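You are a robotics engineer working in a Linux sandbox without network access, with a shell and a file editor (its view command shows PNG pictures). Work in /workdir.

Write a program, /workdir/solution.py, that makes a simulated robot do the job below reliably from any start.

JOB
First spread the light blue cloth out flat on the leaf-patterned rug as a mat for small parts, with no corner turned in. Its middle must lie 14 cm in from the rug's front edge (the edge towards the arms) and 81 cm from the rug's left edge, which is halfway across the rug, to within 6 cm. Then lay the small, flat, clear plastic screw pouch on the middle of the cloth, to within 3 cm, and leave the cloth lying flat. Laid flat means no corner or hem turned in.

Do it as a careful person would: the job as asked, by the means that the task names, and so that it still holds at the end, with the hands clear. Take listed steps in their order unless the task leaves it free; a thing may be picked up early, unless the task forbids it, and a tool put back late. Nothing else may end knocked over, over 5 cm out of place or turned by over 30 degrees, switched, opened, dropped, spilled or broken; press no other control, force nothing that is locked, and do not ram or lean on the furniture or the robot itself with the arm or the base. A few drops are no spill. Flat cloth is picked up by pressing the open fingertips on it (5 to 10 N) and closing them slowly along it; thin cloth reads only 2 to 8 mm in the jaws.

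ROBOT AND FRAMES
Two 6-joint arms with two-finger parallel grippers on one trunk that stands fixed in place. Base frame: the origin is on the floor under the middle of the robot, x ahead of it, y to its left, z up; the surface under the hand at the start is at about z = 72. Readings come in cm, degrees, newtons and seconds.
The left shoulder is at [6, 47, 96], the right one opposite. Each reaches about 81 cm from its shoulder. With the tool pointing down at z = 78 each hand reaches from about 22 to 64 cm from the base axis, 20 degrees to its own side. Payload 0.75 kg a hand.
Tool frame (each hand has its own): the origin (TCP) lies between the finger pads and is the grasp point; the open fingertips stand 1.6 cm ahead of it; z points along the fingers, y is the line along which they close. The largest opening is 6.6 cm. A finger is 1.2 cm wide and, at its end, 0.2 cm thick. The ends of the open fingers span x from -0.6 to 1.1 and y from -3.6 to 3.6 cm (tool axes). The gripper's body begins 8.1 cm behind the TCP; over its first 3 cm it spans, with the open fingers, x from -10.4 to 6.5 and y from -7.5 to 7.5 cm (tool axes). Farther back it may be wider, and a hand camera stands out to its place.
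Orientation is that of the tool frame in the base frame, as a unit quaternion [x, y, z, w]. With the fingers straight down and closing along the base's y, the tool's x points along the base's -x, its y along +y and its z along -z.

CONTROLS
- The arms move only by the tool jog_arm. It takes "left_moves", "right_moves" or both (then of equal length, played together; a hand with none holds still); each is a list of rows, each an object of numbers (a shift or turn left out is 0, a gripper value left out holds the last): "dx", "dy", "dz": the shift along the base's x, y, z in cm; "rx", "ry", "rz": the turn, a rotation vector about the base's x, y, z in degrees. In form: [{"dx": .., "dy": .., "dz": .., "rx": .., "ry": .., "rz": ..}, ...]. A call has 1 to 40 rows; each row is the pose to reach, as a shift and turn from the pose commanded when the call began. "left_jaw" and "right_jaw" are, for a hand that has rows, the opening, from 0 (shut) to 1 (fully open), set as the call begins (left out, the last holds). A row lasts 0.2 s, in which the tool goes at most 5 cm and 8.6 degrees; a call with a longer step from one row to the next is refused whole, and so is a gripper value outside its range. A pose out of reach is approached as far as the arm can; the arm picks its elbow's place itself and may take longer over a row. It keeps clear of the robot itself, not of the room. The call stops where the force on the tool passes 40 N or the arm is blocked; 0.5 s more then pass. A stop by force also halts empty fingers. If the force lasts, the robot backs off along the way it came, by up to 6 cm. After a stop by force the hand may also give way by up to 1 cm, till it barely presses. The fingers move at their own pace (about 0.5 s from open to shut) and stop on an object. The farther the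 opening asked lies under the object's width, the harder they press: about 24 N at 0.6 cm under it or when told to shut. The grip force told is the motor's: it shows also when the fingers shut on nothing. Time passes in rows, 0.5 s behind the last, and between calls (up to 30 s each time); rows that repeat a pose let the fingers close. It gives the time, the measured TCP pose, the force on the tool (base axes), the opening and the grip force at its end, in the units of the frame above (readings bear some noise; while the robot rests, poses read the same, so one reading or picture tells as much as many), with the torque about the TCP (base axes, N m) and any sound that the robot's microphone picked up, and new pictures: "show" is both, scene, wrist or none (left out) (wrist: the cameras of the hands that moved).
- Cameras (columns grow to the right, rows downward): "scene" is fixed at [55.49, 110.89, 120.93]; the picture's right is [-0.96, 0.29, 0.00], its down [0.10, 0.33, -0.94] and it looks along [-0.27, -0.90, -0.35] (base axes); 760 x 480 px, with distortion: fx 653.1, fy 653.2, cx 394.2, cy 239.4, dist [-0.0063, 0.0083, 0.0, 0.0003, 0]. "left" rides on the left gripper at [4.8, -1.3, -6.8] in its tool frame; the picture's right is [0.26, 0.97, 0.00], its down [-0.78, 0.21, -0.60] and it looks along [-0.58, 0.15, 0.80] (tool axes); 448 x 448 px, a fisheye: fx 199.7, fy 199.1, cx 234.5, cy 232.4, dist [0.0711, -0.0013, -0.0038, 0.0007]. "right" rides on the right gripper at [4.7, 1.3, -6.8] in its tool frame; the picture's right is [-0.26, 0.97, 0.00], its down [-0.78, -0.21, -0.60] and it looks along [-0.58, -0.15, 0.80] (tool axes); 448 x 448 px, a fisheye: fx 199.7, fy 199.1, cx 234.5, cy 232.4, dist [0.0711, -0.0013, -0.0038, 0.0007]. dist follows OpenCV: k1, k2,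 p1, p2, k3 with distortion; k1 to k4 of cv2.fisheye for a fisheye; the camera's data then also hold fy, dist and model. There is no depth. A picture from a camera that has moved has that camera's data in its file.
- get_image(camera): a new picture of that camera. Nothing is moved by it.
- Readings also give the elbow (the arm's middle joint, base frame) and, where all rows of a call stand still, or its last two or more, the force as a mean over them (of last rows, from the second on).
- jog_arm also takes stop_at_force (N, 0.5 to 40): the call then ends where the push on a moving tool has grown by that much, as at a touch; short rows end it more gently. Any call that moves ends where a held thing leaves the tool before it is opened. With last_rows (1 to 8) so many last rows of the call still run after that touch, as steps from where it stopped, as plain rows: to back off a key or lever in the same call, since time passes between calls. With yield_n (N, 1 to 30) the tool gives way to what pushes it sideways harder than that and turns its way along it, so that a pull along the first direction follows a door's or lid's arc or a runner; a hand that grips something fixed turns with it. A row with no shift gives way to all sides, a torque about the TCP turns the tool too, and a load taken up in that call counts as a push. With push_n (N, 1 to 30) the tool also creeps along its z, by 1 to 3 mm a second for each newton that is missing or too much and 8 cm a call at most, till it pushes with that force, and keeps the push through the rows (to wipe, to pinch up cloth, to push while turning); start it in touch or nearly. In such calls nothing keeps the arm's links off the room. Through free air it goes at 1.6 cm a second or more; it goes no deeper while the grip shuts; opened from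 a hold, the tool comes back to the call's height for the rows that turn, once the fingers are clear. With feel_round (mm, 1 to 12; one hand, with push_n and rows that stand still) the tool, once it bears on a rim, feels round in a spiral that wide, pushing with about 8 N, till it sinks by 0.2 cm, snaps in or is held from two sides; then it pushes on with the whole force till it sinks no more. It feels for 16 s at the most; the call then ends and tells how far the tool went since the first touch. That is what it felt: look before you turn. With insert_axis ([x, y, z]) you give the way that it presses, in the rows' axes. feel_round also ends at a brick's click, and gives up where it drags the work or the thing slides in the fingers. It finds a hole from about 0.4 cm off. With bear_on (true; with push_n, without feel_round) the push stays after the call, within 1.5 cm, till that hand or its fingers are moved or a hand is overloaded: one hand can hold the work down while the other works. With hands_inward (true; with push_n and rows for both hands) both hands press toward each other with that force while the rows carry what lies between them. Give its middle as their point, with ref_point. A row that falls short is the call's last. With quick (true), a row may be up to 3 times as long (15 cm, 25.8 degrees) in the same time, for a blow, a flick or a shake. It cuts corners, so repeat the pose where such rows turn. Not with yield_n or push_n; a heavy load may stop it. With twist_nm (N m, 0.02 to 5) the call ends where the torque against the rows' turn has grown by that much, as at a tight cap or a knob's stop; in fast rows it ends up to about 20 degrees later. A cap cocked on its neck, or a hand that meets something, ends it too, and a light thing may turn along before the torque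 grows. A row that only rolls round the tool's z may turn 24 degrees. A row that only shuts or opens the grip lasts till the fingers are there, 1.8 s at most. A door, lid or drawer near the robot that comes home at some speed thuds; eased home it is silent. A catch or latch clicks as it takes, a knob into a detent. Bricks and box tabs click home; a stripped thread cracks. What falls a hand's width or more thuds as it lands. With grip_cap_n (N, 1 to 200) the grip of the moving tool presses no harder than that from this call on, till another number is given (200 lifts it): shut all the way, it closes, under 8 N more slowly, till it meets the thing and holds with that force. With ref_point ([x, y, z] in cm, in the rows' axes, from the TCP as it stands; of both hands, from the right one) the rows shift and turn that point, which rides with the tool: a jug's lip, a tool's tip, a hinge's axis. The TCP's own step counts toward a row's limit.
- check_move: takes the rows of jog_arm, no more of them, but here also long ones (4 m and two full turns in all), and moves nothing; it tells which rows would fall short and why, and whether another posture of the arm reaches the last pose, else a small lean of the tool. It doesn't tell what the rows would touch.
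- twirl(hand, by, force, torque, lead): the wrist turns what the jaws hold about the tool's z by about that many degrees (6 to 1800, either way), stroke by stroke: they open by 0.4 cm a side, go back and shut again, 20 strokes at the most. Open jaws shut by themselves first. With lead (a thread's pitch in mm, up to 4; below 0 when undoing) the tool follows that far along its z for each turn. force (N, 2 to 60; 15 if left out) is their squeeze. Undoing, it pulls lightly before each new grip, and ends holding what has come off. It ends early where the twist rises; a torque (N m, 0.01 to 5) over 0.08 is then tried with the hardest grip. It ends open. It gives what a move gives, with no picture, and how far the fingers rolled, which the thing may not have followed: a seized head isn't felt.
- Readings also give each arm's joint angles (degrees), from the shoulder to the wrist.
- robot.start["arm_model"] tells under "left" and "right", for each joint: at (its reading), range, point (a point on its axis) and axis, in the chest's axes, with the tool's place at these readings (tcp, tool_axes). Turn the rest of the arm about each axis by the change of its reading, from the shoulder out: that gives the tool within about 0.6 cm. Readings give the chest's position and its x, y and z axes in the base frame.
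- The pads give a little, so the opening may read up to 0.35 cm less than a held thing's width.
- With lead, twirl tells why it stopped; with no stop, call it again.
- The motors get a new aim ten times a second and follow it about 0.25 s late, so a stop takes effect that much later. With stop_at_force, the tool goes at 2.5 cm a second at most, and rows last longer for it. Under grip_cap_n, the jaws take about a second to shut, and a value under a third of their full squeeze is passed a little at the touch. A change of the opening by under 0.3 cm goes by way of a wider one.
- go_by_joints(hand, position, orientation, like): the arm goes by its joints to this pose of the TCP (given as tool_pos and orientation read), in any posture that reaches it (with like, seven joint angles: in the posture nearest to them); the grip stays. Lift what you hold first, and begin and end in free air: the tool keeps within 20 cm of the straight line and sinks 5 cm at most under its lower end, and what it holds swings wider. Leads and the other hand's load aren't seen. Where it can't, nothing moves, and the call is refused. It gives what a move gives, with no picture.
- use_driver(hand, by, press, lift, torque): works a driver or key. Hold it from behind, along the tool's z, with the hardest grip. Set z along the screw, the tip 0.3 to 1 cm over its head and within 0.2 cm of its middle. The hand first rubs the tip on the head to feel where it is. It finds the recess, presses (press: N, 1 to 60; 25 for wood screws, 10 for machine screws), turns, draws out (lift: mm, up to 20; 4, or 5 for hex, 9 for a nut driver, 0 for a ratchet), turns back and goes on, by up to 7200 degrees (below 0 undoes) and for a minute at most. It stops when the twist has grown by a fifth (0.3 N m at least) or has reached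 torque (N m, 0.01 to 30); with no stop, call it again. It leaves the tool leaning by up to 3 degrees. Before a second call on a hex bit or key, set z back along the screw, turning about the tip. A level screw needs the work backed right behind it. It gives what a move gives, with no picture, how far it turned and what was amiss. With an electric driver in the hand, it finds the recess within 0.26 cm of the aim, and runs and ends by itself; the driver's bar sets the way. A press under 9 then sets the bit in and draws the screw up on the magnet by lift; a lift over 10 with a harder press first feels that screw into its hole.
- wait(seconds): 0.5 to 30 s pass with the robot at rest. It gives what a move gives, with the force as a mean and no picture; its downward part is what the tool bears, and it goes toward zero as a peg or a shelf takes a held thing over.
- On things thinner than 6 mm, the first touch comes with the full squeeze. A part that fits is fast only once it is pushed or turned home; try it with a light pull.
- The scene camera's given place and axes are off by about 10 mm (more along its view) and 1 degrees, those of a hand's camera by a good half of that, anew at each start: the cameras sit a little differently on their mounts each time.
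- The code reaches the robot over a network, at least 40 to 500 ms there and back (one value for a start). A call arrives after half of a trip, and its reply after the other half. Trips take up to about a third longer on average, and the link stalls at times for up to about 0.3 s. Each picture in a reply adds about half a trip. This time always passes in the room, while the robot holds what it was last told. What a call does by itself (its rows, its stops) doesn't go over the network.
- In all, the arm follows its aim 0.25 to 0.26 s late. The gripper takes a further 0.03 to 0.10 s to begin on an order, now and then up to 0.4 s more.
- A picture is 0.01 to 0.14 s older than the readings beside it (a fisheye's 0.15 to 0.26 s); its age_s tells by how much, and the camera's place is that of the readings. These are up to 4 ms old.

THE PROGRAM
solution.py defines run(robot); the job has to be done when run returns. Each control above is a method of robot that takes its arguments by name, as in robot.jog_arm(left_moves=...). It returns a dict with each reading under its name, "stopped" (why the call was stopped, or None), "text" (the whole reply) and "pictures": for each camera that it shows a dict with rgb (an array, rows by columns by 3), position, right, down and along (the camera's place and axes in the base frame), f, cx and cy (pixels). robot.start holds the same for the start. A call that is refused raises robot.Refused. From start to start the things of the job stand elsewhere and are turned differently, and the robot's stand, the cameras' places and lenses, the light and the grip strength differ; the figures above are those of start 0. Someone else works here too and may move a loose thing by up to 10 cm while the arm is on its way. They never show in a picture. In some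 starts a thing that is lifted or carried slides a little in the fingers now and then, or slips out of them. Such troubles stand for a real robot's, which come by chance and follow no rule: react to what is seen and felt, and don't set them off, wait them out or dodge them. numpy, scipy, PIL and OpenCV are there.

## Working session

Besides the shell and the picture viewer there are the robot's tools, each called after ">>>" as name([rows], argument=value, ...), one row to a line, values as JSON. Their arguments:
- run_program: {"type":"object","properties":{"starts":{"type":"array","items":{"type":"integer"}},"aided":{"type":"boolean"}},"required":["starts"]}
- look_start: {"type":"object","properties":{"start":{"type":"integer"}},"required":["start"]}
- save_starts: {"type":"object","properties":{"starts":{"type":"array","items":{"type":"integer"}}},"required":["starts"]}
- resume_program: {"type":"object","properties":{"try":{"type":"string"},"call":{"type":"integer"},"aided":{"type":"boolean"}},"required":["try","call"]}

Start 0 reads:
time: 0.0
left_tool_pos: [28.98, 1.74, 105.31]
left_orientation: [0.001, 1.0, 0.007, -0.003]
left_ft_force: [0.5, -0.2, 0.9]
left_ft_torque: [0.02, 0.05, 0.02]
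left_width: 6.59
left_finger_force: 0.1
left_joint angles: [63.1, 35.3, 0.0, 38.8, -0.1, 106.7, 63.0]
left_elbow: [15.79, 27.31, 117.01]
right_tool_pos: [41.5, -34.68, 97.44]
right_orientation: [0.0, 1.0, -0.003, -0.004]
right_ft_force: [0.0, -0.1, -0.7]
right_ft_torque: [-0.01, -0.02, -0.01]
right_width: 6.61
right_finger_force: 0.0
right_joint angles: [19.2, 5.6, 0.0, 99.6, -0.1, 75.4, 19.1]
right_elbow: [14.34, -44.35, 125.15]
chest position: [-0.01, 0.0, 96.0]
chest axes: [[1.0, -0.0002, 0.0], [0.0002, 1.0, 0.0], [0.0, 0.0, 1.0]]
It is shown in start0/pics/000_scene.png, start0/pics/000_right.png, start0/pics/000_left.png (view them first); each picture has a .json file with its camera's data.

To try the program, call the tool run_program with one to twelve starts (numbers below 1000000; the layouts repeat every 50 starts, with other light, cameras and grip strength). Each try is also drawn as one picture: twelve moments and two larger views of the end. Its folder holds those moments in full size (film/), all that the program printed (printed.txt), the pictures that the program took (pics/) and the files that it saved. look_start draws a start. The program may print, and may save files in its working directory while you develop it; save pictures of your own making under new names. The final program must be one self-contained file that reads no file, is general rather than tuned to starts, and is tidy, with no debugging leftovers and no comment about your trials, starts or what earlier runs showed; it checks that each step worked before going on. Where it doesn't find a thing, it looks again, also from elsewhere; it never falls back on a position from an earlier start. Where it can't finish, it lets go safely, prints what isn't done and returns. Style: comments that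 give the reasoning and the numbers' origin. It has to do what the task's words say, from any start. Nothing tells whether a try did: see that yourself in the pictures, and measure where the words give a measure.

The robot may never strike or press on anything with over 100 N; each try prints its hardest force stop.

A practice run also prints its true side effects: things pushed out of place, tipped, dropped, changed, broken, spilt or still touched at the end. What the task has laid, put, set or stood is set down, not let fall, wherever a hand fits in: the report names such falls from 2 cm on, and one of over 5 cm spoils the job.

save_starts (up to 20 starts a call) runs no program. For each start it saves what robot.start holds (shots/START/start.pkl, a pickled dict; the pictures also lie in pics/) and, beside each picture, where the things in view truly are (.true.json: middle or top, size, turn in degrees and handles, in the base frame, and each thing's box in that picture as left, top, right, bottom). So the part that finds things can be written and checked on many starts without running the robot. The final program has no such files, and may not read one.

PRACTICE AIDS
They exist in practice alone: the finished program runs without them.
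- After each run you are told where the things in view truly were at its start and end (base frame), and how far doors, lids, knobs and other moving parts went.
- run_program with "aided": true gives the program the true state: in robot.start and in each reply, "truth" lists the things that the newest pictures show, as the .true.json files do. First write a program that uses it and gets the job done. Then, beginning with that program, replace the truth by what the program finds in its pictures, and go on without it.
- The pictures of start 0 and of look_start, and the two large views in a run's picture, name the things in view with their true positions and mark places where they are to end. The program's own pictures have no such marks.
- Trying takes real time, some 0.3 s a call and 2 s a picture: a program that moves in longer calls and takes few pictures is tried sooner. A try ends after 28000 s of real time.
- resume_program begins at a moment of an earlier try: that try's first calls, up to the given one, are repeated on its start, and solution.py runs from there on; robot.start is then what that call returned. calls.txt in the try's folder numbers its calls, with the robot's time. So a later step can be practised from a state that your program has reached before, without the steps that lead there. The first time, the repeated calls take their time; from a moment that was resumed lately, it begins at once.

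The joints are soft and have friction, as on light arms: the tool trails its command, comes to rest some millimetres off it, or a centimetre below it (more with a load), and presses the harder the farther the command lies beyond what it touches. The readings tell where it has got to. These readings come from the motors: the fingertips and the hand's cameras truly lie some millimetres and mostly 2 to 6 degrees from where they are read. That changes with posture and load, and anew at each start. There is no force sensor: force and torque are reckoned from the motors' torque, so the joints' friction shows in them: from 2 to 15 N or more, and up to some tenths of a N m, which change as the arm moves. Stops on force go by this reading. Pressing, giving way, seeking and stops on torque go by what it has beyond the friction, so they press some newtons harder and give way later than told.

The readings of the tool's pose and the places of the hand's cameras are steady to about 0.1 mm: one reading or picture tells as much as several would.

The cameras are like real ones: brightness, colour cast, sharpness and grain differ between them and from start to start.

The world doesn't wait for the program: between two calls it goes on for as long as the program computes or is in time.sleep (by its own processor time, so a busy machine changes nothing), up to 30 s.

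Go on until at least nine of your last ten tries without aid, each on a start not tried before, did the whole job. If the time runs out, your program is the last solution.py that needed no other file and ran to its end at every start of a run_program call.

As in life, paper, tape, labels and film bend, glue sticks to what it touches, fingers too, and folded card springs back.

```bash
cd /workdir; ls -laR . | head -50; cat start0/pics/*.json; nproc; free -g; python3 -c "import sys, cv2, scipy, numpy; print(sys.version, cv2.__version__, scipy.__version__, numpy.__version__)"; pip list 2>/dev/null
```

```text
.:
total 16
drwxr-xr-x  4 agent agent 4096 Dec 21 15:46 .
drwxr-xr-x 22 root  root  4096 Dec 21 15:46 ..
drwxr-xr-x  2 agent agent 4096 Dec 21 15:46 pics
drwxr-xr-x  3 agent agent 4096 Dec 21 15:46 start0

./pics:
total 8
drwxr-xr-x 2 agent agent 4096 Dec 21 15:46 .
drwxr-xr-x 4 agent agent 4096 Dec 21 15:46 ..

./start0:
total 12
drwxr-xr-x 3 agent agent 4096 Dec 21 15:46 .
drwxr-xr-x 4 agent agent 4096 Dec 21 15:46 ..
drwxr-xr-x 2 agent agent 4096 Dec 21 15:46 pics

./start0/pics:
total 944
drwxr-xr-x 2 agent agent   4096 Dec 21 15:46 .
drwxr-xr-x 3 agent agent   4096 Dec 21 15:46 ..
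-rw-r--r-- 1 agent agent    270 Jan  1  1970 000_left.json
-rw-r--r-- 1 agent agent 245751 Jan  1  1970 000_left.png
-rw-r--r-- 1 agent agent    276 Jan  1  1970 000_right.json
-rw-r--r-- 1 agent agent 252043 Jan  1  1970 000_right.png
-rw-r--r-- 1 agent agent    272 Jan  1  1970 000_scene.json
-rw-r--r-- 1 agent agent 444340 Jan  1  1970 000_scene.png
{"position": [24.19, 0.42, 112.07], "right": [-0.254, 0.9672, 0.0122], "down": [0.7788, 0.197, 0.5956], "along": [0.5736, 0.1608, -0.8032], "f": 199.7, "cx": 234.5, "cy": 232.4, "fy": 199.1, "dist": [0.0711, -0.0013, -0.0038, 0.0007], "model": "fisheye", "age_s": 0.172}{"position": [36.83, -33.36, 104.25], "right": [0.2552, 0.9669, -0.0081], "down": [0.7808, -0.2012, 0.5914], "along": [0.5702, -0.1573, -0.8063], "f": 199.7, "cx": 234.5, "cy": 232.4, "fy": 199.1, "dist": [0.0711, -0.0013, -0.0038, 0.0007], "model": "fisheye", "age_s": 0.191}{"position": [55.49, 110.89, 120.93], "right": [-0.9562, 0.2927, 0.0], "down": [0.1024, 0.3346, -0.9368], "along": [-0.2742, -0.8957, -0.3499], "f": 653.1, "cx": 394.2, "cy": 239.4, "fy": 653.2, "dist": [-0.0063, 0.0083, 0.0, 0.0003, 0], "model": "radial", "age_s": 0.044}2
               total        used        free      shared  buff/cache   available
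Mem:               3           0           3           0           0           3
Swap:              0           0           0
3.13.15 (main, Aug  5 2026, 12:25:43) [GCC 15.3.0] 4.12.0 1.16.1 2.3.5
```

View /workdir/start0/pics/000_scene.png

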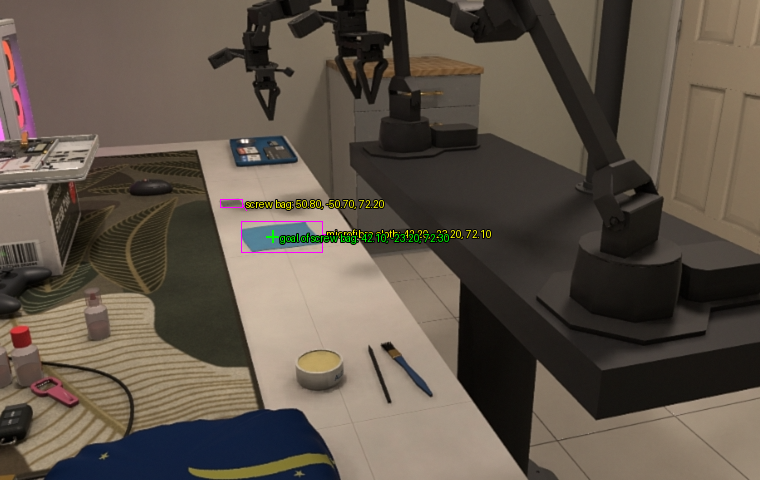

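View /workdir/start0/pics/000_left.png

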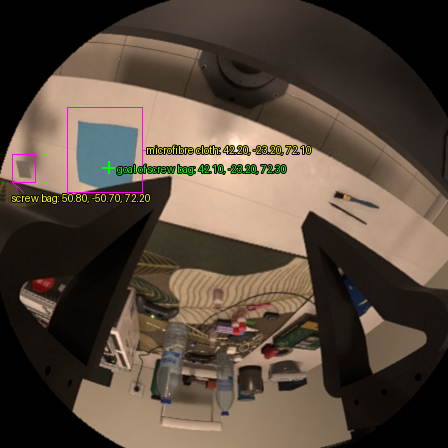

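View /workdir/start0/pics/000_right.png

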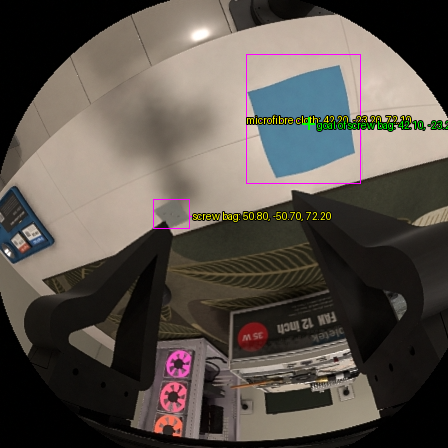

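>>> save_starts(starts=[0,1,2,3,4,5,6,7,8,9,10,11,12,13,14,15,16,17,18,19])

```text
shots/0: start.pkl, pics/000_scene.true.json, pics/000_right.true.json, pics/000_left.true.json
shots/1: start.pkl, pics/000_scene.true.json, pics/000_right.true.json, pics/000_left.true.json
shots/2: start.pkl, pics/000_scene.true.json, pics/000_right.true.json, pics/000_left.true.json
shots/3: start.pkl, pics/000_scene.true.json, pics/000_right.true.json, pics/000_left.true.json
shots/4: start.pkl, pics/000_scene.true.json, pics/000_right.true.json, pics/000_left.true.json
shots/5: start.pkl, pics/000_scene.true.json, pics/000_right.true.json, pics/000_left.true.json
shots/6: start.pkl, pics/000_scene.true.json, pics/000_right.true.json, pics/000_left.true.json
shots/7: start.pkl, pics/000_scene.true.json, pics/000_right.true.json, pics/000_left.true.json
shots/8: start.pkl, pics/000_scene.true.json, pics/000_right.true.json, pics/000_left.true.json
shots/9: start.pkl, pics/000_scene.true.json, pics/000_right.true.json, pics/000_left.true.json
shots/10: start.pkl, pics/000_scene.true.json, pics/000_right.true.json, pics/000_left.true.json
shots/11: start.pkl, pics/000_scene.true.json, pics/000_right.true.json, pics/000_left.true.json
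shots/12: start.pkl, pics/000_scene.true.json, pics/000_right.true.json, pics/000_left.true.json
shots/13: start.pkl, pics/000_scene.true.json, pics/000_right.true.json, pics/000_left.true.json
shots/14: start.pkl, pics/000_scene.true.json, pics/000_right.true.json, pics/000_left.true.json
shots/15: start.pkl, pics/000_scene.true.json, pics/000_right.true.json, pics/000_left.true.json
shots/16: start.pkl, pics/000_scene.true.json, pics/000_right.true.json, pics/000_left.true.json
shots/17: start.pkl, pics/000_scene.true.json, pics/000_right.true.json, pics/000_left.true.json
shots/18: start.pkl, pics/000_scene.true.json, pics/000_right.true.json, pics/000_left.true.json
shots/19: start.pkl, pics/000_scene.true.json, pics/000_right.true.json, pics/000_left.true.json
```

>>> look_start(start=1)

```text
time: 0.0
left_tool_pos: [28.92, 2.34, 103.53]
left_orientation: [0.001, 1.0, 0.006, -0.003]
left_ft_force: [0.2, -0.5, 0.3]
left_ft_torque: [0.02, -0.02, -0.02]
left_width: 6.6
left_finger_force: 0.1
left_joint angles: [62.8, 31.9, 0.0, 48.1, 0.0, 100.7, 62.8]
left_elbow: [15.74, 28.44, 118.17]
right_tool_pos: [45.88, -38.99, 102.9]
right_orientation: [0.0, 1.0, 0.0, -0.005]
right_ft_force: [0.7, 0.1, 0.3]
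right_ft_torque: [0.01, -0.01, -0.03]
right_width: 6.59
right_finger_force: 0.0
right_joint angles: [11.3, 9.8, 0.0, 83.4, 0.1, 87.5, 11.2]
right_elbow: [16.69, -44.81, 124.72]
chest position: [-0.01, -0.0, 95.99]
chest axes: [[1.0, -0.0002, 0.0], [0.0002, 1.0, 0.0], [0.0, 0.0, 1.0]]
pictures: runs/002_start1/pics/000_scene.png, runs/002_start1/pics/000_right.png, runs/002_start1/pics/000_left.png
```

```bash
cd /workdir; for s in 0 1 2; do for c in scene left right; do echo $s $c; cat shots/$s/pics/000_$c.true.json; echo; done; done; python3 -c "
import pickle
d=pickle.load(open('shots/0/start.pkl','rb'))
for k,v in d.items():
    if k=='pictures':
        for c,p in v.items(): print(c,{a:(b if a!='rgb' else b.shape) for a,b in p.items()})
    else: print(k,v)
"; ls -R runs shots/0
```

```text
0 scene
{"time_s": 0.0, "things": [{"name": "microfibre cloth", "centre": [42.2, -23.2, 72.1], "corners": [[49.8, -30.1, 72.1], [48.7, -15.4, 72.1], [34.0, -16.2, 72.1], [35.2, -30.9, 72.2]], "top_z": 72.2, "box": [241, 221, 322, 252]}, {"name": "rug front", "top": [66.0, -22.0, 72.4], "size": [60.0, 17.0], "yaw": -90.0}, {"name": "screw bag", "centre": [50.8, -50.7, 72.2], "size": [5.6, 4.8, 0.5], "yaw": 98.0, "tilt": 0, "foot_top_z": [72.0, 72.5], "box": [220, 199, 242, 207]}]}
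0 left
{"time_s": 0.0, "things": [{"name": "microfibre cloth", "centre": [42.2, -23.2, 72.1], "corners": [[49.8, -30.1, 72.1], [48.7, -15.4, 72.1], [34.0, -16.2, 72.1], [35.2, -30.9, 72.2]], "top_z": 72.2, "box": [67, 107, 142, 192]}, {"name": "rug front", "top": [66.0, -22.0, 72.4], "size": [60.0, 17.0], "yaw": -90.0}, {"name": "screw bag", "centre": [50.8, -50.7, 72.2], "size": [5.6, 4.8, 0.5], "yaw": 98.0, "tilt": 0, "foot_top_z": [72.0, 72.5], "box": [12, 154, 35, 182]}]}
0 right
{"time_s": 0.0, "things": [{"name": "microfibre cloth", "centre": [42.2, -23.2, 72.1], "corners": [[49.8, -30.1, 72.1], [48.7, -15.4, 72.1], [34.0, -16.2, 72.1], [35.2, -30.9, 72.2]], "top_z": 72.2, "box": [246, 54, 360, 183]}, {"name": "rug front", "top": [66.0, -22.0, 72.4], "size": [60.0, 17.0], "yaw": -90.0}, {"name": "screw bag", "centre": [50.8, -50.7, 72.2], "size": [5.6, 4.8, 0.5], "yaw": 98.0, "tilt": 0, "foot_top_z": [72.0, 72.5], "box": [153, 199, 189, 228]}]}
1 scene
{"time_s": 0.0, "things": [{"name": "microfibre cloth", "centre": [42.2, -18.2, 72.1], "corners": [[49.8, -25.1, 72.1], [48.7, -10.4, 72.1], [34.0, -11.2, 72.1], [35.2, -25.9, 72.2]], "top_z": 72.2, "box": [205, 234, 293, 269]}, {"name": "rug front", "top": [66.0, -17.0, 72.4], "size": [60.0, 17.0], "yaw": -90.0}, {"name": "screw bag", "centre": [29.5, -55.0, 72.2], "size": [5.6, 4.8, 0.5], "yaw": 67.0, "tilt": 0, "foot_top_z": [72.0, 72.5], "box": [245, 197, 264, 203]}, {"name": "computer mouse", "centre": [70.4, -60.9, 74.1], "size": [6.0, 10.3, 3.5], "yaw": -94.0, "tilt": 0, "foot_top_z": [72.4, 75.9], "box": [70, 204, 118, 223]}]}
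1 left
{"time_s": 0.0, "things": [{"name": "microfibre cloth", "centre": [42.2, -18.2, 72.1], "corners": [[49.8, -25.1, 72.1], [48.7, -10.4, 72.1], [34.0, -11.2, 72.1], [35.2, -25.9, 72.2]], "top_z": 72.2, "box": [81, 114, 161, 188]}, {"name": "rug front", "top": [66.0, -17.0, 72.4], "size": [60.0, 17.0], "yaw": -90.0}, {"name": "screw bag", "centre": [29.5, -55.0, 72.2], "size": [5.6, 4.8, 0.5], "yaw": 67.0, "tilt": 0, "foot_top_z": [72.0, 72.5]}, {"name": "computer mouse", "centre": [70.4, -60.9, 74.1], "size": [6.0, 10.3, 3.5], "yaw": -94.0, "tilt": 0, "foot_top_z": [72.4, 75.9]}]}
1 right
{"time_s": 0.0, "things": [{"name": "microfibre cloth", "centre": [42.2, -18.2, 72.1], "corners": [[49.8, -25.1, 72.1], [48.7, -10.4, 72.1], [34.0, -11.2, 72.1], [35.2, -25.9, 72.2]], "top_z": 72.2, "box": [306, 21, 431, 154]}, {"name": "rug front", "top": [66.0, -17.0, 72.4], "size": [60.0, 17.0], "yaw": -90.0}, {"name": "screw bag", "centre": [29.5, -55.0, 72.2], "size": [5.6, 4.8, 0.5], "yaw": 67.0, "tilt": 0, "foot_top_z": [72.0, 72.5], "box": [123, 40, 166, 79]}, {"name": "computer mouse", "centre": [70.4, -60.9, 74.1], "size": [6.0, 10.3, 3.5], "yaw": -94.0, "tilt": 0, "foot_top_z": [72.4, 75.9], "box": [174, 225, 199, 261]}]}
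2 scene
{"time_s": 0.0, "things": [{"name": "microfibre cloth", "centre": [37.2, -23.2, 72.1], "corners": [[44.8, -30.1, 72.1], [43.7, -15.4, 72.1], [29.0, -16.2, 72.1], [30.2, -30.9, 72.2]], "top_z": 72.2, "box": [347, 251, 465, 298]}, {"name": "rug front", "top": [61.0, -22.0, 72.4], "size": [60.0, 17.0], "yaw": -90.0}, {"name": "screw bag", "centre": [36.1, -54.9, 72.2], "size": [5.6, 4.8, 0.5], "yaw": -31.0, "tilt": 0, "foot_top_z": [72.0, 72.5], "box": [235, 330, 279, 357]}, {"name": "blue brush", "centre": [27.0, 36.3, 72.3], "size": [14.9, 1.5, 0.6], "yaw": -82.0, "tilt": 0, "foot_top_z": [72.0, 72.6], "box": [502, 185, 524, 200]}, {"name": "alcohol pad", "centre": [39.0, 35.0, 73.4], "size": [6.4, 6.4, 2.8], "yaw": -90.0, "tilt": 0, "foot_top_z": [72.0, 74.8], "box": [543, 187, 572, 205]}, {"name": "plastic spudger", "centre": [31.0, 36.0, 72.2], "size": [15.0, 0.6, 0.4], "yaw": -94.0, "tilt": 0, "foot_top_z": [72.0, 72.4], "box": [513, 189, 544, 202]}, {"name": "dropper cap", "centre": [69.3, 13.8, 78.9], "size": [2.2, 2.2, 2.3], "yaw": 0.0, "tilt": 0, "foot_top_z": [77.7, 80.0]}]}
2 left
{"time_s": 0.0, "things": [{"name": "microfibre cloth", "centre": [37.2, -23.2, 72.1], "corners": [[44.8, -30.1, 72.1], [43.7, -15.4, 72.1], [29.0, -16.2, 72.1], [30.2, -30.9, 72.2]], "top_z": 72.2, "box": [3, 86, 120, 205]}, {"name": "rug front", "top": [61.0, -22.0, 72.4], "size": [60.0, 17.0], "yaw": -90.0}, {"name": "screw bag", "centre": [36.1, -54.9, 72.2], "size": [5.6, 4.8, 0.5], "yaw": -31.0, "tilt": 0, "foot_top_z": [72.0, 72.5]}, {"name": "blue brush", "centre": [27.0, 36.3, 72.3], "size": [14.9, 1.5, 0.6], "yaw": -82.0, "tilt": 0, "foot_top_z": [72.0, 72.6], "box": [389, 173, 437, 193]}, {"name": "alcohol pad", "centre": [39.0, 35.0, 73.4], "size": [6.4, 6.4, 2.8],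 "yaw": -90.0, "tilt": 0, "foot_top_z": [72.0, 74.8], "box": [367, 221, 400, 255]}, {"name": "plastic spudger", "centre": [31.0, 36.0, 72.2], "size": [15.0, 0.6, 0.4], "yaw": -94.0, "tilt": 0, "foot_top_z": [72.0, 72.4], "box": [383, 190, 422, 214]}, {"name": "dropper cap", "centre": [69.3, 13.8, 78.9], "size": [2.2, 2.2, 2.3], "yaw": 0.0, "tilt": 0, "foot_top_z": [77.7, 80.0], "box": [240, 330, 250, 343]}]}
2 right
{"time_s": 0.0, "things": [{"name": "microfibre cloth", "centre": [37.2, -23.2, 72.1], "corners": [[44.8, -30.1, 72.1], [43.7, -15.4, 72.1], [29.0, -16.2, 72.1], [30.2, -30.9, 72.2]], "top_z": 72.2, "box": [214, 51, 319, 159]}, {"name": "rug front", "top": [61.0, -22.0, 72.4], "size": [60.0, 17.0], "yaw": -90.0}, {"name": "screw bag", "centre": [36.1, -54.9, 72.2], "size": [5.6, 4.8, 0.5], "yaw": -31.0, "tilt": 0, "foot_top_z": [72.0, 72.5], "box": [99, 143, 128, 179]}, {"name": "blue brush", "centre": [27.0, 36.3, 72.3], "size": [14.9, 1.5, 0.6], "yaw": -82.0, "tilt": 0, "foot_top_z": [72.0, 72.6]}, {"name": "alcohol pad", "centre": [39.0, 35.0, 73.4], "size": [6.4, 6.4, 2.8], "yaw": -90.0, "tilt": 0, "foot_top_z": [72.0, 74.8]}, {"name": "plastic spudger", "centre": [31.0, 36.0, 72.2], "size": [15.0, 0.6, 0.4], "yaw": -94.0, "tilt": 0, "foot_top_z": [72.0, 72.4]}, {"name": "dropper cap", "centre": [69.3, 13.8, 78.9], "size": [2.2, 2.2, 2.3], "yaw": 0.0, "tilt": 0, "foot_top_z": [77.7, 80.0]}]}
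stopped None
text time: 0.0
left_tool_pos: [28.98, 1.74, 105.31]
left_orientation: [0.001, 1.0, 0.007, -0.003]
left_ft_force: [0.5, -0.2, 0.9]
left_ft_torque: [0.02, 0.05, 0.02]
left_width: 6.59
left_finger_force: 0.1
left_joint angles: [63.1, 35.3, 0.0, 38.8, -0.1, 106.7, 63.0]
left_elbow: [15.79, 27.31, 117.01]
right_tool_pos: [41.5, -34.68, 97.44]
right_orientation: [0.0, 1.0, -0.003, -0.004]
right_ft_force: [0.0, -0.1, -0.7]
right_ft_torque: [-0.01, -0.02, -0.01]
right_width: 6.61
right_finger_force: 0.0
right_joint angles: [19.2, 5.6, 0.0, 99.6, -0.1, 75.4, 19.1]
right_elbow: [14.34, -44.35, 125.15]
chest position: [-0.01, 0.0, 96.0]
chest axes: [[1.0, -0.0002, 0.0], [0.0002, 1.0, 0.0], [0.0, 0.0, 1.0]]
time 0.0
left_tool_pos [28.98, 1.74, 105.31]
left_orientation [0.001, 1.0, 0.007, -0.003]
left_ft_force [0.5, -0.2, 0.9]
left_ft_torque [0.02, 0.05, 0.02]
left_width 6.59
left_finger_force 0.1
left_joint angles [63.1, 35.3, 0.0, 38.8, -0.1, 106.7, 63.0]
left_elbow [15.79, 27.31, 117.01]
right_tool_pos [41.5, -34.68, 97.44]
right_orientation [0.0, 1.0, -0.003, -0.004]
right_ft_force [0.0, -0.1, -0.7]
right_ft_torque [-0.01, -0.02, -0.01]
right_width 6.61
right_finger_force 0.0
right_joint angles [19.2, 5.6, 0.0, 99.6, -0.1, 75.4, 19.1]
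right_elbow [14.34, -44.35, 125.15]
chest position [-0.01, 0.0, 96.0]
chest axes [[1.0, -0.0002, 0.0], [0.0002, 1.0, 0.0], [0.0, 0.0, 1.0]]
scene {'position': array([ 55.49, 110.89, 120.93]), 'right': array([-0.9562,  0.2927,  0.    ]), 'down': array([ 0.1024,  0.3346, -0.9368]), 'along': array([-0.2742, -0.8957, -0.3499]), 'f': 653.1, 'cx': 394.2, 'cy': 239.4, 'fy': 653.2, 'dist': array([-0.0063,  0.0083,  0.    ,  0.0003,  0.    ]), 'model': 'radial', 'age_s': 0.044, 'rgb': (480, 760, 3)}
right {'position': array([ 36.83, -33.36, 104.25]), 'right': array([ 0.2552,  0.9669, -0.0081]), 'down': array([ 0.7808, -0.2012,  0.5914]), 'along': array([ 0.5702, -0.1573, -0.8063]), 'f': 199.7, 'cx': 234.5, 'cy': 232.4, 'fy': 199.1, 'dist': array([ 0.0711, -0.0013, -0.0038,  0.0007]), 'model': 'fisheye', 'age_s': 0.191, 'rgb': (448, 448, 3)}
left {'position': array([ 24.19,   0.42, 112.07]), 'right': array([-0.254 ,  0.9672,  0.0122]), 'down': array([0.7788, 0.197 , 0.5956]), 'along': array([ 0.5736,  0.1608, -0.8032]), 'f': 199.7, 'cx': 234.5, 'cy': 232.4, 'fy': 199.1, 'dist': array([ 0.0711, -0.0013, -0.0038,  0.0007]), 'model': 'fisheye', 'age_s': 0.172, 'rgb': (448, 448, 3)}
arm_model {'left': {'at': [63.11, 35.26, 0.0, 38.82, -0.06, 106.73, 62.96], 'range': [[-175.0, 175.0], [-104.0, 70.0], [0.0, 0.0], [2.0, 178.0], [-175.0, 175.0], [-105.0, 126.0], [-175.0, 175.0]], 'point': [[6.0, 47.0, -4.8], [6.0, 47.0, 0.0], [6.0, 47.0, 0.0], [16.03, 27.22, 21.06], [24.73, 10.06, 26.54], [29.08, 1.49, 29.28], [29.02, 1.62, 18.81]], 'axis': [[0.0, 0.0, -1.0], [0.8919, 0.4523, 0.0], [0.0, 0.0, 0.0], [0.8919, 0.4523, 0.0], [-0.4349, 0.8577, -0.2742], [0.8918, 0.4525, 0.001], [0.0056, -0.0131, 0.9999]], 'slides': [False, False, False, False, False, False, False], 'tcp': [28.98, 1.75, 9.31],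 'tool_axes': [[-1.0, 0.0016, 0.0048], [0.0016, 0.9999, 0.0131], [-0.0048, 0.0131, -0.9999]]}, 'right': {'at': [19.18, 5.61, 0.0, 99.62, -0.06, 75.38, 19.09], 'range': [[-175.0, 175.0], [-104.0, 70.0], [0.0, 0.0], [2.0, 178.0], [-175.0, 175.0], [-105.0, 126.0], [-175.0, 175.0]], 'point': [[6.0, -47.0, -4.8], [6.0, -47.0, 0.0], [6.0, -47.0, 0.0], [14.37, -44.09, 29.27], [32.59, -37.75, 24.02], [41.71, -34.58, 21.39], [41.6, -34.63, 10.92]], 'axis': [[0.0, 0.0, 1.0], [-0.3285, 0.9445, 0.0], [0.0, 0.0, 0.0], [-0.3285, 0.9445, 0.0], [0.9113, 0.317, -0.2627], [-0.3288, 0.9444, -0.001], [-0.0098, -0.0044, -0.9999]], 'slides': [False, False, False, False, False, False, False], 'tcp': [41.52, -34.67, 1.42], 'tool_axes': [[-1.0, -0.0009, 0.009], [-0.001, 1.0, -0.0044], [-0.009, -0.0044, -1.0]]}}
runs:
002_start1

runs/002_start1:
pics

runs/002_start1/pics:
000_left.json
000_left.png
000_right.json
000_right.png
000_scene.json
000_scene.png

shots/0:
pics
start.pkl

shots/0/pics:
000_left.json
000_left.png
000_left.true.json
000_right.json
000_right.png
000_right.true.json
000_scene.json
000_scene.png
000_scene.true.json
```

>>> save_starts(starts=[20,21,22,23,24,25,26,27,28,29,30,31,32,33,34,35,36,37,38,39])

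```text
shots/20: start.pkl, pics/000_scene.true.json, pics/000_right.true.json, pics/000_left.true.json
shots/21: start.pkl, pics/000_scene.true.json, pics/000_right.true.json, pics/000_left.true.json
shots/22: start.pkl, pics/000_scene.true.json, pics/000_right.true.json, pics/000_left.true.json
shots/23: start.pkl, pics/000_scene.true.json, pics/000_right.true.json, pics/000_left.true.json
shots/24: start.pkl, pics/000_scene.true.json, pics/000_right.true.json, pics/000_left.true.json
shots/25: start.pkl, pics/000_scene.true.json, pics/000_right.true.json, pics/000_left.true.json
shots/26: start.pkl, pics/000_scene.true.json, pics/000_right.true.json, pics/000_left.true.json
shots/27: start.pkl, pics/000_scene.true.json, pics/000_right.true.json, pics/000_left.true.json
shots/28: start.pkl, pics/000_scene.true.json, pics/000_right.true.json, pics/000_left.true.json
shots/29: start.pkl, pics/000_scene.true.json, pics/000_right.true.json, pics/000_left.true.json
shots/30: start.pkl, pics/000_scene.true.json, pics/000_right.true.json, pics/000_left.true.json
shots/31: start.pkl, pics/000_scene.true.json, pics/000_right.true.json, pics/000_left.true.json
shots/32: start.pkl, pics/000_scene.true.json, pics/000_right.true.json, pics/000_left.true.json
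shots/33: start.pkl, pics/000_scene.true.json, pics/000_right.true.json, pics/000_left.true.json
shots/34: start.pkl, pics/000_scene.true.json, pics/000_right.true.json, pics/000_left.true.json
shots/35: start.pkl, pics/000_scene.true.json, pics/000_right.true.json, pics/000_left.true.json
shots/36: start.pkl, pics/000_scene.true.json, pics/000_right.true.json, pics/000_left.true.json
shots/37: start.pkl, pics/000_scene.true.json, pics/000_right.true.json, pics/000_left.true.json
shots/38: start.pkl, pics/000_scene.true.json, pics/000_right.true.json, pics/000_left.true.json
shots/39: start.pkl, pics/000_scene.true.json, pics/000_right.true.json, pics/000_left.true.json
```

```bash
cd /workdir; mkdir -p tools view; cat > tools/summ.py <<'E'
import json,pickle,numpy as np,glob
for s in range(40):
    d=pickle.load(open(f'shots/{s}/start.pkl','rb'))
    T={}
    for c in ['scene','left','right']:
        for t in json.load(open(f'shots/{s}/pics/000_{c}.true.json'))['things']: T[t['name']]=t
    cl=T.get('microfibre cloth');b=T.get('screw bag');r=T.get('rug front')
    c=np.array(cl['corners']); e=c[1]-c[0]
    print(s,'cl',cl['centre'],round(np.degrees(np.arctan2(e[1],e[0]))),cl['top_z'],'rug',r['top'],r['yaw'],'bag',b and (b['centre'],b['yaw']),'L',d['left_tool_pos'],'R',d['right_tool_pos'],'cam',d['pictures']['scene']['position'].round(), [k for k in T if k not in('microfibre cloth','screw bag','rug front')].__len__())
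E
python3 tools/summ.py
cat > tools/mont.py <<'E'
import sys,cv2,numpy as np
def mont(ims,cols,out,scale=1.0):
    ims=[cv2.resize(i,None,fx=scale,fy=scale,interpolation=cv2.INTER_AREA) for i in ims]
    h=max(i.shape[0] for i in ims);w=max(i.shape[1] for i in ims)
    rows=(len(ims)+cols-1)//cols
    M=np.zeros((rows*h,cols*w,3),np.uint8)
    for k,i in enumerate(ims):
        M[k//cols*h:k//cols*h+i.shape[0],k%cols*w:k%cols*w+i.shape[1]]=i
    cv2.imwrite(out,M)
if __name__=='__main__':
    out,cols,scale=sys.argv[1],int(sys.argv[2]),float(sys.argv[3])
    ims=[]
    for f in sys.argv[4:]:
        i=cv2.imread(f); cv2.putText(i,'/'.join(f.split('/')[-3:]).replace('pics/','').replace('.png',''),(5,20),0,0.6,(0,255,255),2); ims.append(i)
    mont(ims,cols,out,scale)
E
python3 tools/mont.py view/a.png 4 0.6 $(for s in $(seq 0 19); do echo shots/$s/pics/000_scene.png; done)
python3 tools/mont.py view/b.png 5 0.8 $(for s in $(seq 0 19); do echo shots/$s/pics/000_right.png; done)
```

```text
0 cl [42.2, -23.2, 72.1] 94 72.2 rug [66.0, -22.0, 72.4] -90.0 bag ([50.8, -50.7, 72.2], 98.0) L [28.98, 1.74, 105.31] R [41.5, -34.68, 97.44] cam [ 55. 111. 121.] 0
1 cl [42.2, -18.2, 72.1] 94 72.2 rug [66.0, -17.0, 72.4] -90.0 bag ([29.5, -55.0, 72.2], 67.0) L [28.92, 2.34, 103.53] R [45.88, -38.99, 102.9] cam [ 74. 109. 122.] 1
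2 cl [37.2, -23.2, 72.1] 94 72.2 rug [61.0, -22.0, 72.4] -90.0 bag ([36.1, -54.9, 72.2], -31.0) L [28.9, -0.12, 92.76] R [40.44, -33.35, 102.69] cam [ 90. -95. 109.] 4
3 cl [32.1, -28.2, 72.1] 94 72.2 rug [56.0, -27.0, 72.4] -90.0 bag ([37.9, -67.2, 72.2], 112.0) L [28.77, -2.69, 92.66] R [36.02, -47.01, 97.33] cam [  70. -113.  113.] 8
4 cl [42.2, -23.2, 72.1] 94 72.2 rug [66.0, -22.0, 72.4] -90.0 bag ([46.8, -56.7, 72.2], -50.0) L [35.06, 4.45, 99.71] R [40.72, -32.32, 97.5] cam [ 82. 144. 115.] 3
5 cl [37.1, -28.2, 72.1] 94 72.2 rug [61.0, -27.0, 72.4] -90.0 bag ([25.8, -51.2, 72.2], 104.0) L [28.93, -1.09, 92.65] R [40.61, -41.69, 103.44] cam [ 89. -91. 127.] 4
6 cl [37.2, -18.2, 72.1] 94 72.2 rug [61.0, -17.0, 72.4] -90.0 bag ([32.6, -36.5, 72.2], 167.0) L [41.53, 4.7, 95.18] R [43.06, -34.91, 103.96] cam [  99. -111.  145.] 6
7 cl [37.2, -23.2, 72.1] 94 72.2 rug [61.0, -22.0, 72.4] -90.0 bag ([44.1, -40.8, 72.2], 113.0) L [35.25, 2.92, 97.2] R [37.86, -27.44, 95.41] cam [ 99.  97. 114.] 5
8 cl [37.1, -28.2, 72.1] 94 72.2 rug [61.0, -27.0, 72.4] -90.0 bag ([35.8, -48.7, 72.2], -134.0) L [35.38, 1.62, 99.85] R [35.14, -32.2, 99.69] cam [  62. -103.  119.] 5
9 cl [37.2, -28.2, 72.1] 94 72.2 rug [61.0, -27.0, 72.4] -90.0 bag ([42.6, -60.2, 72.2], 97.0) L [35.34, 2.01, 95.66] R [30.45, -37.92, 104.55] cam [  58. -104.  133.] 5
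10 cl [37.2, -18.2, 72.1] 94 72.2 rug [61.0, -17.0, 72.4] -90.0 bag ([33.6, -57.0, 72.2], -33.0) L [35.29, 2.98, 96.98] R [34.46, -30.12, 105.2] cam [ 79. -96. 131.] 3Traceback (most recent call last):
  File "/workdir/tools/summ.py", line 9, in <module>
    print(s,'cl',cl['centre'],round(np.degrees(np.arctan2(e[1],e[0]))),cl['top_z'],'rug',r['top'],r['yaw'],'bag',b and (b['centre'],b['yaw']),'L',d['left_tool_pos'],'R',d['right_tool_pos'],'cam',d['pictures']['scene']['position'].round(), [k for k in T if k not in('microfibre cloth','screw bag','rug front')].__len__())
                                                                                         ~^^^^^^^
TypeError: 'NoneType' object is not subscriptable
```

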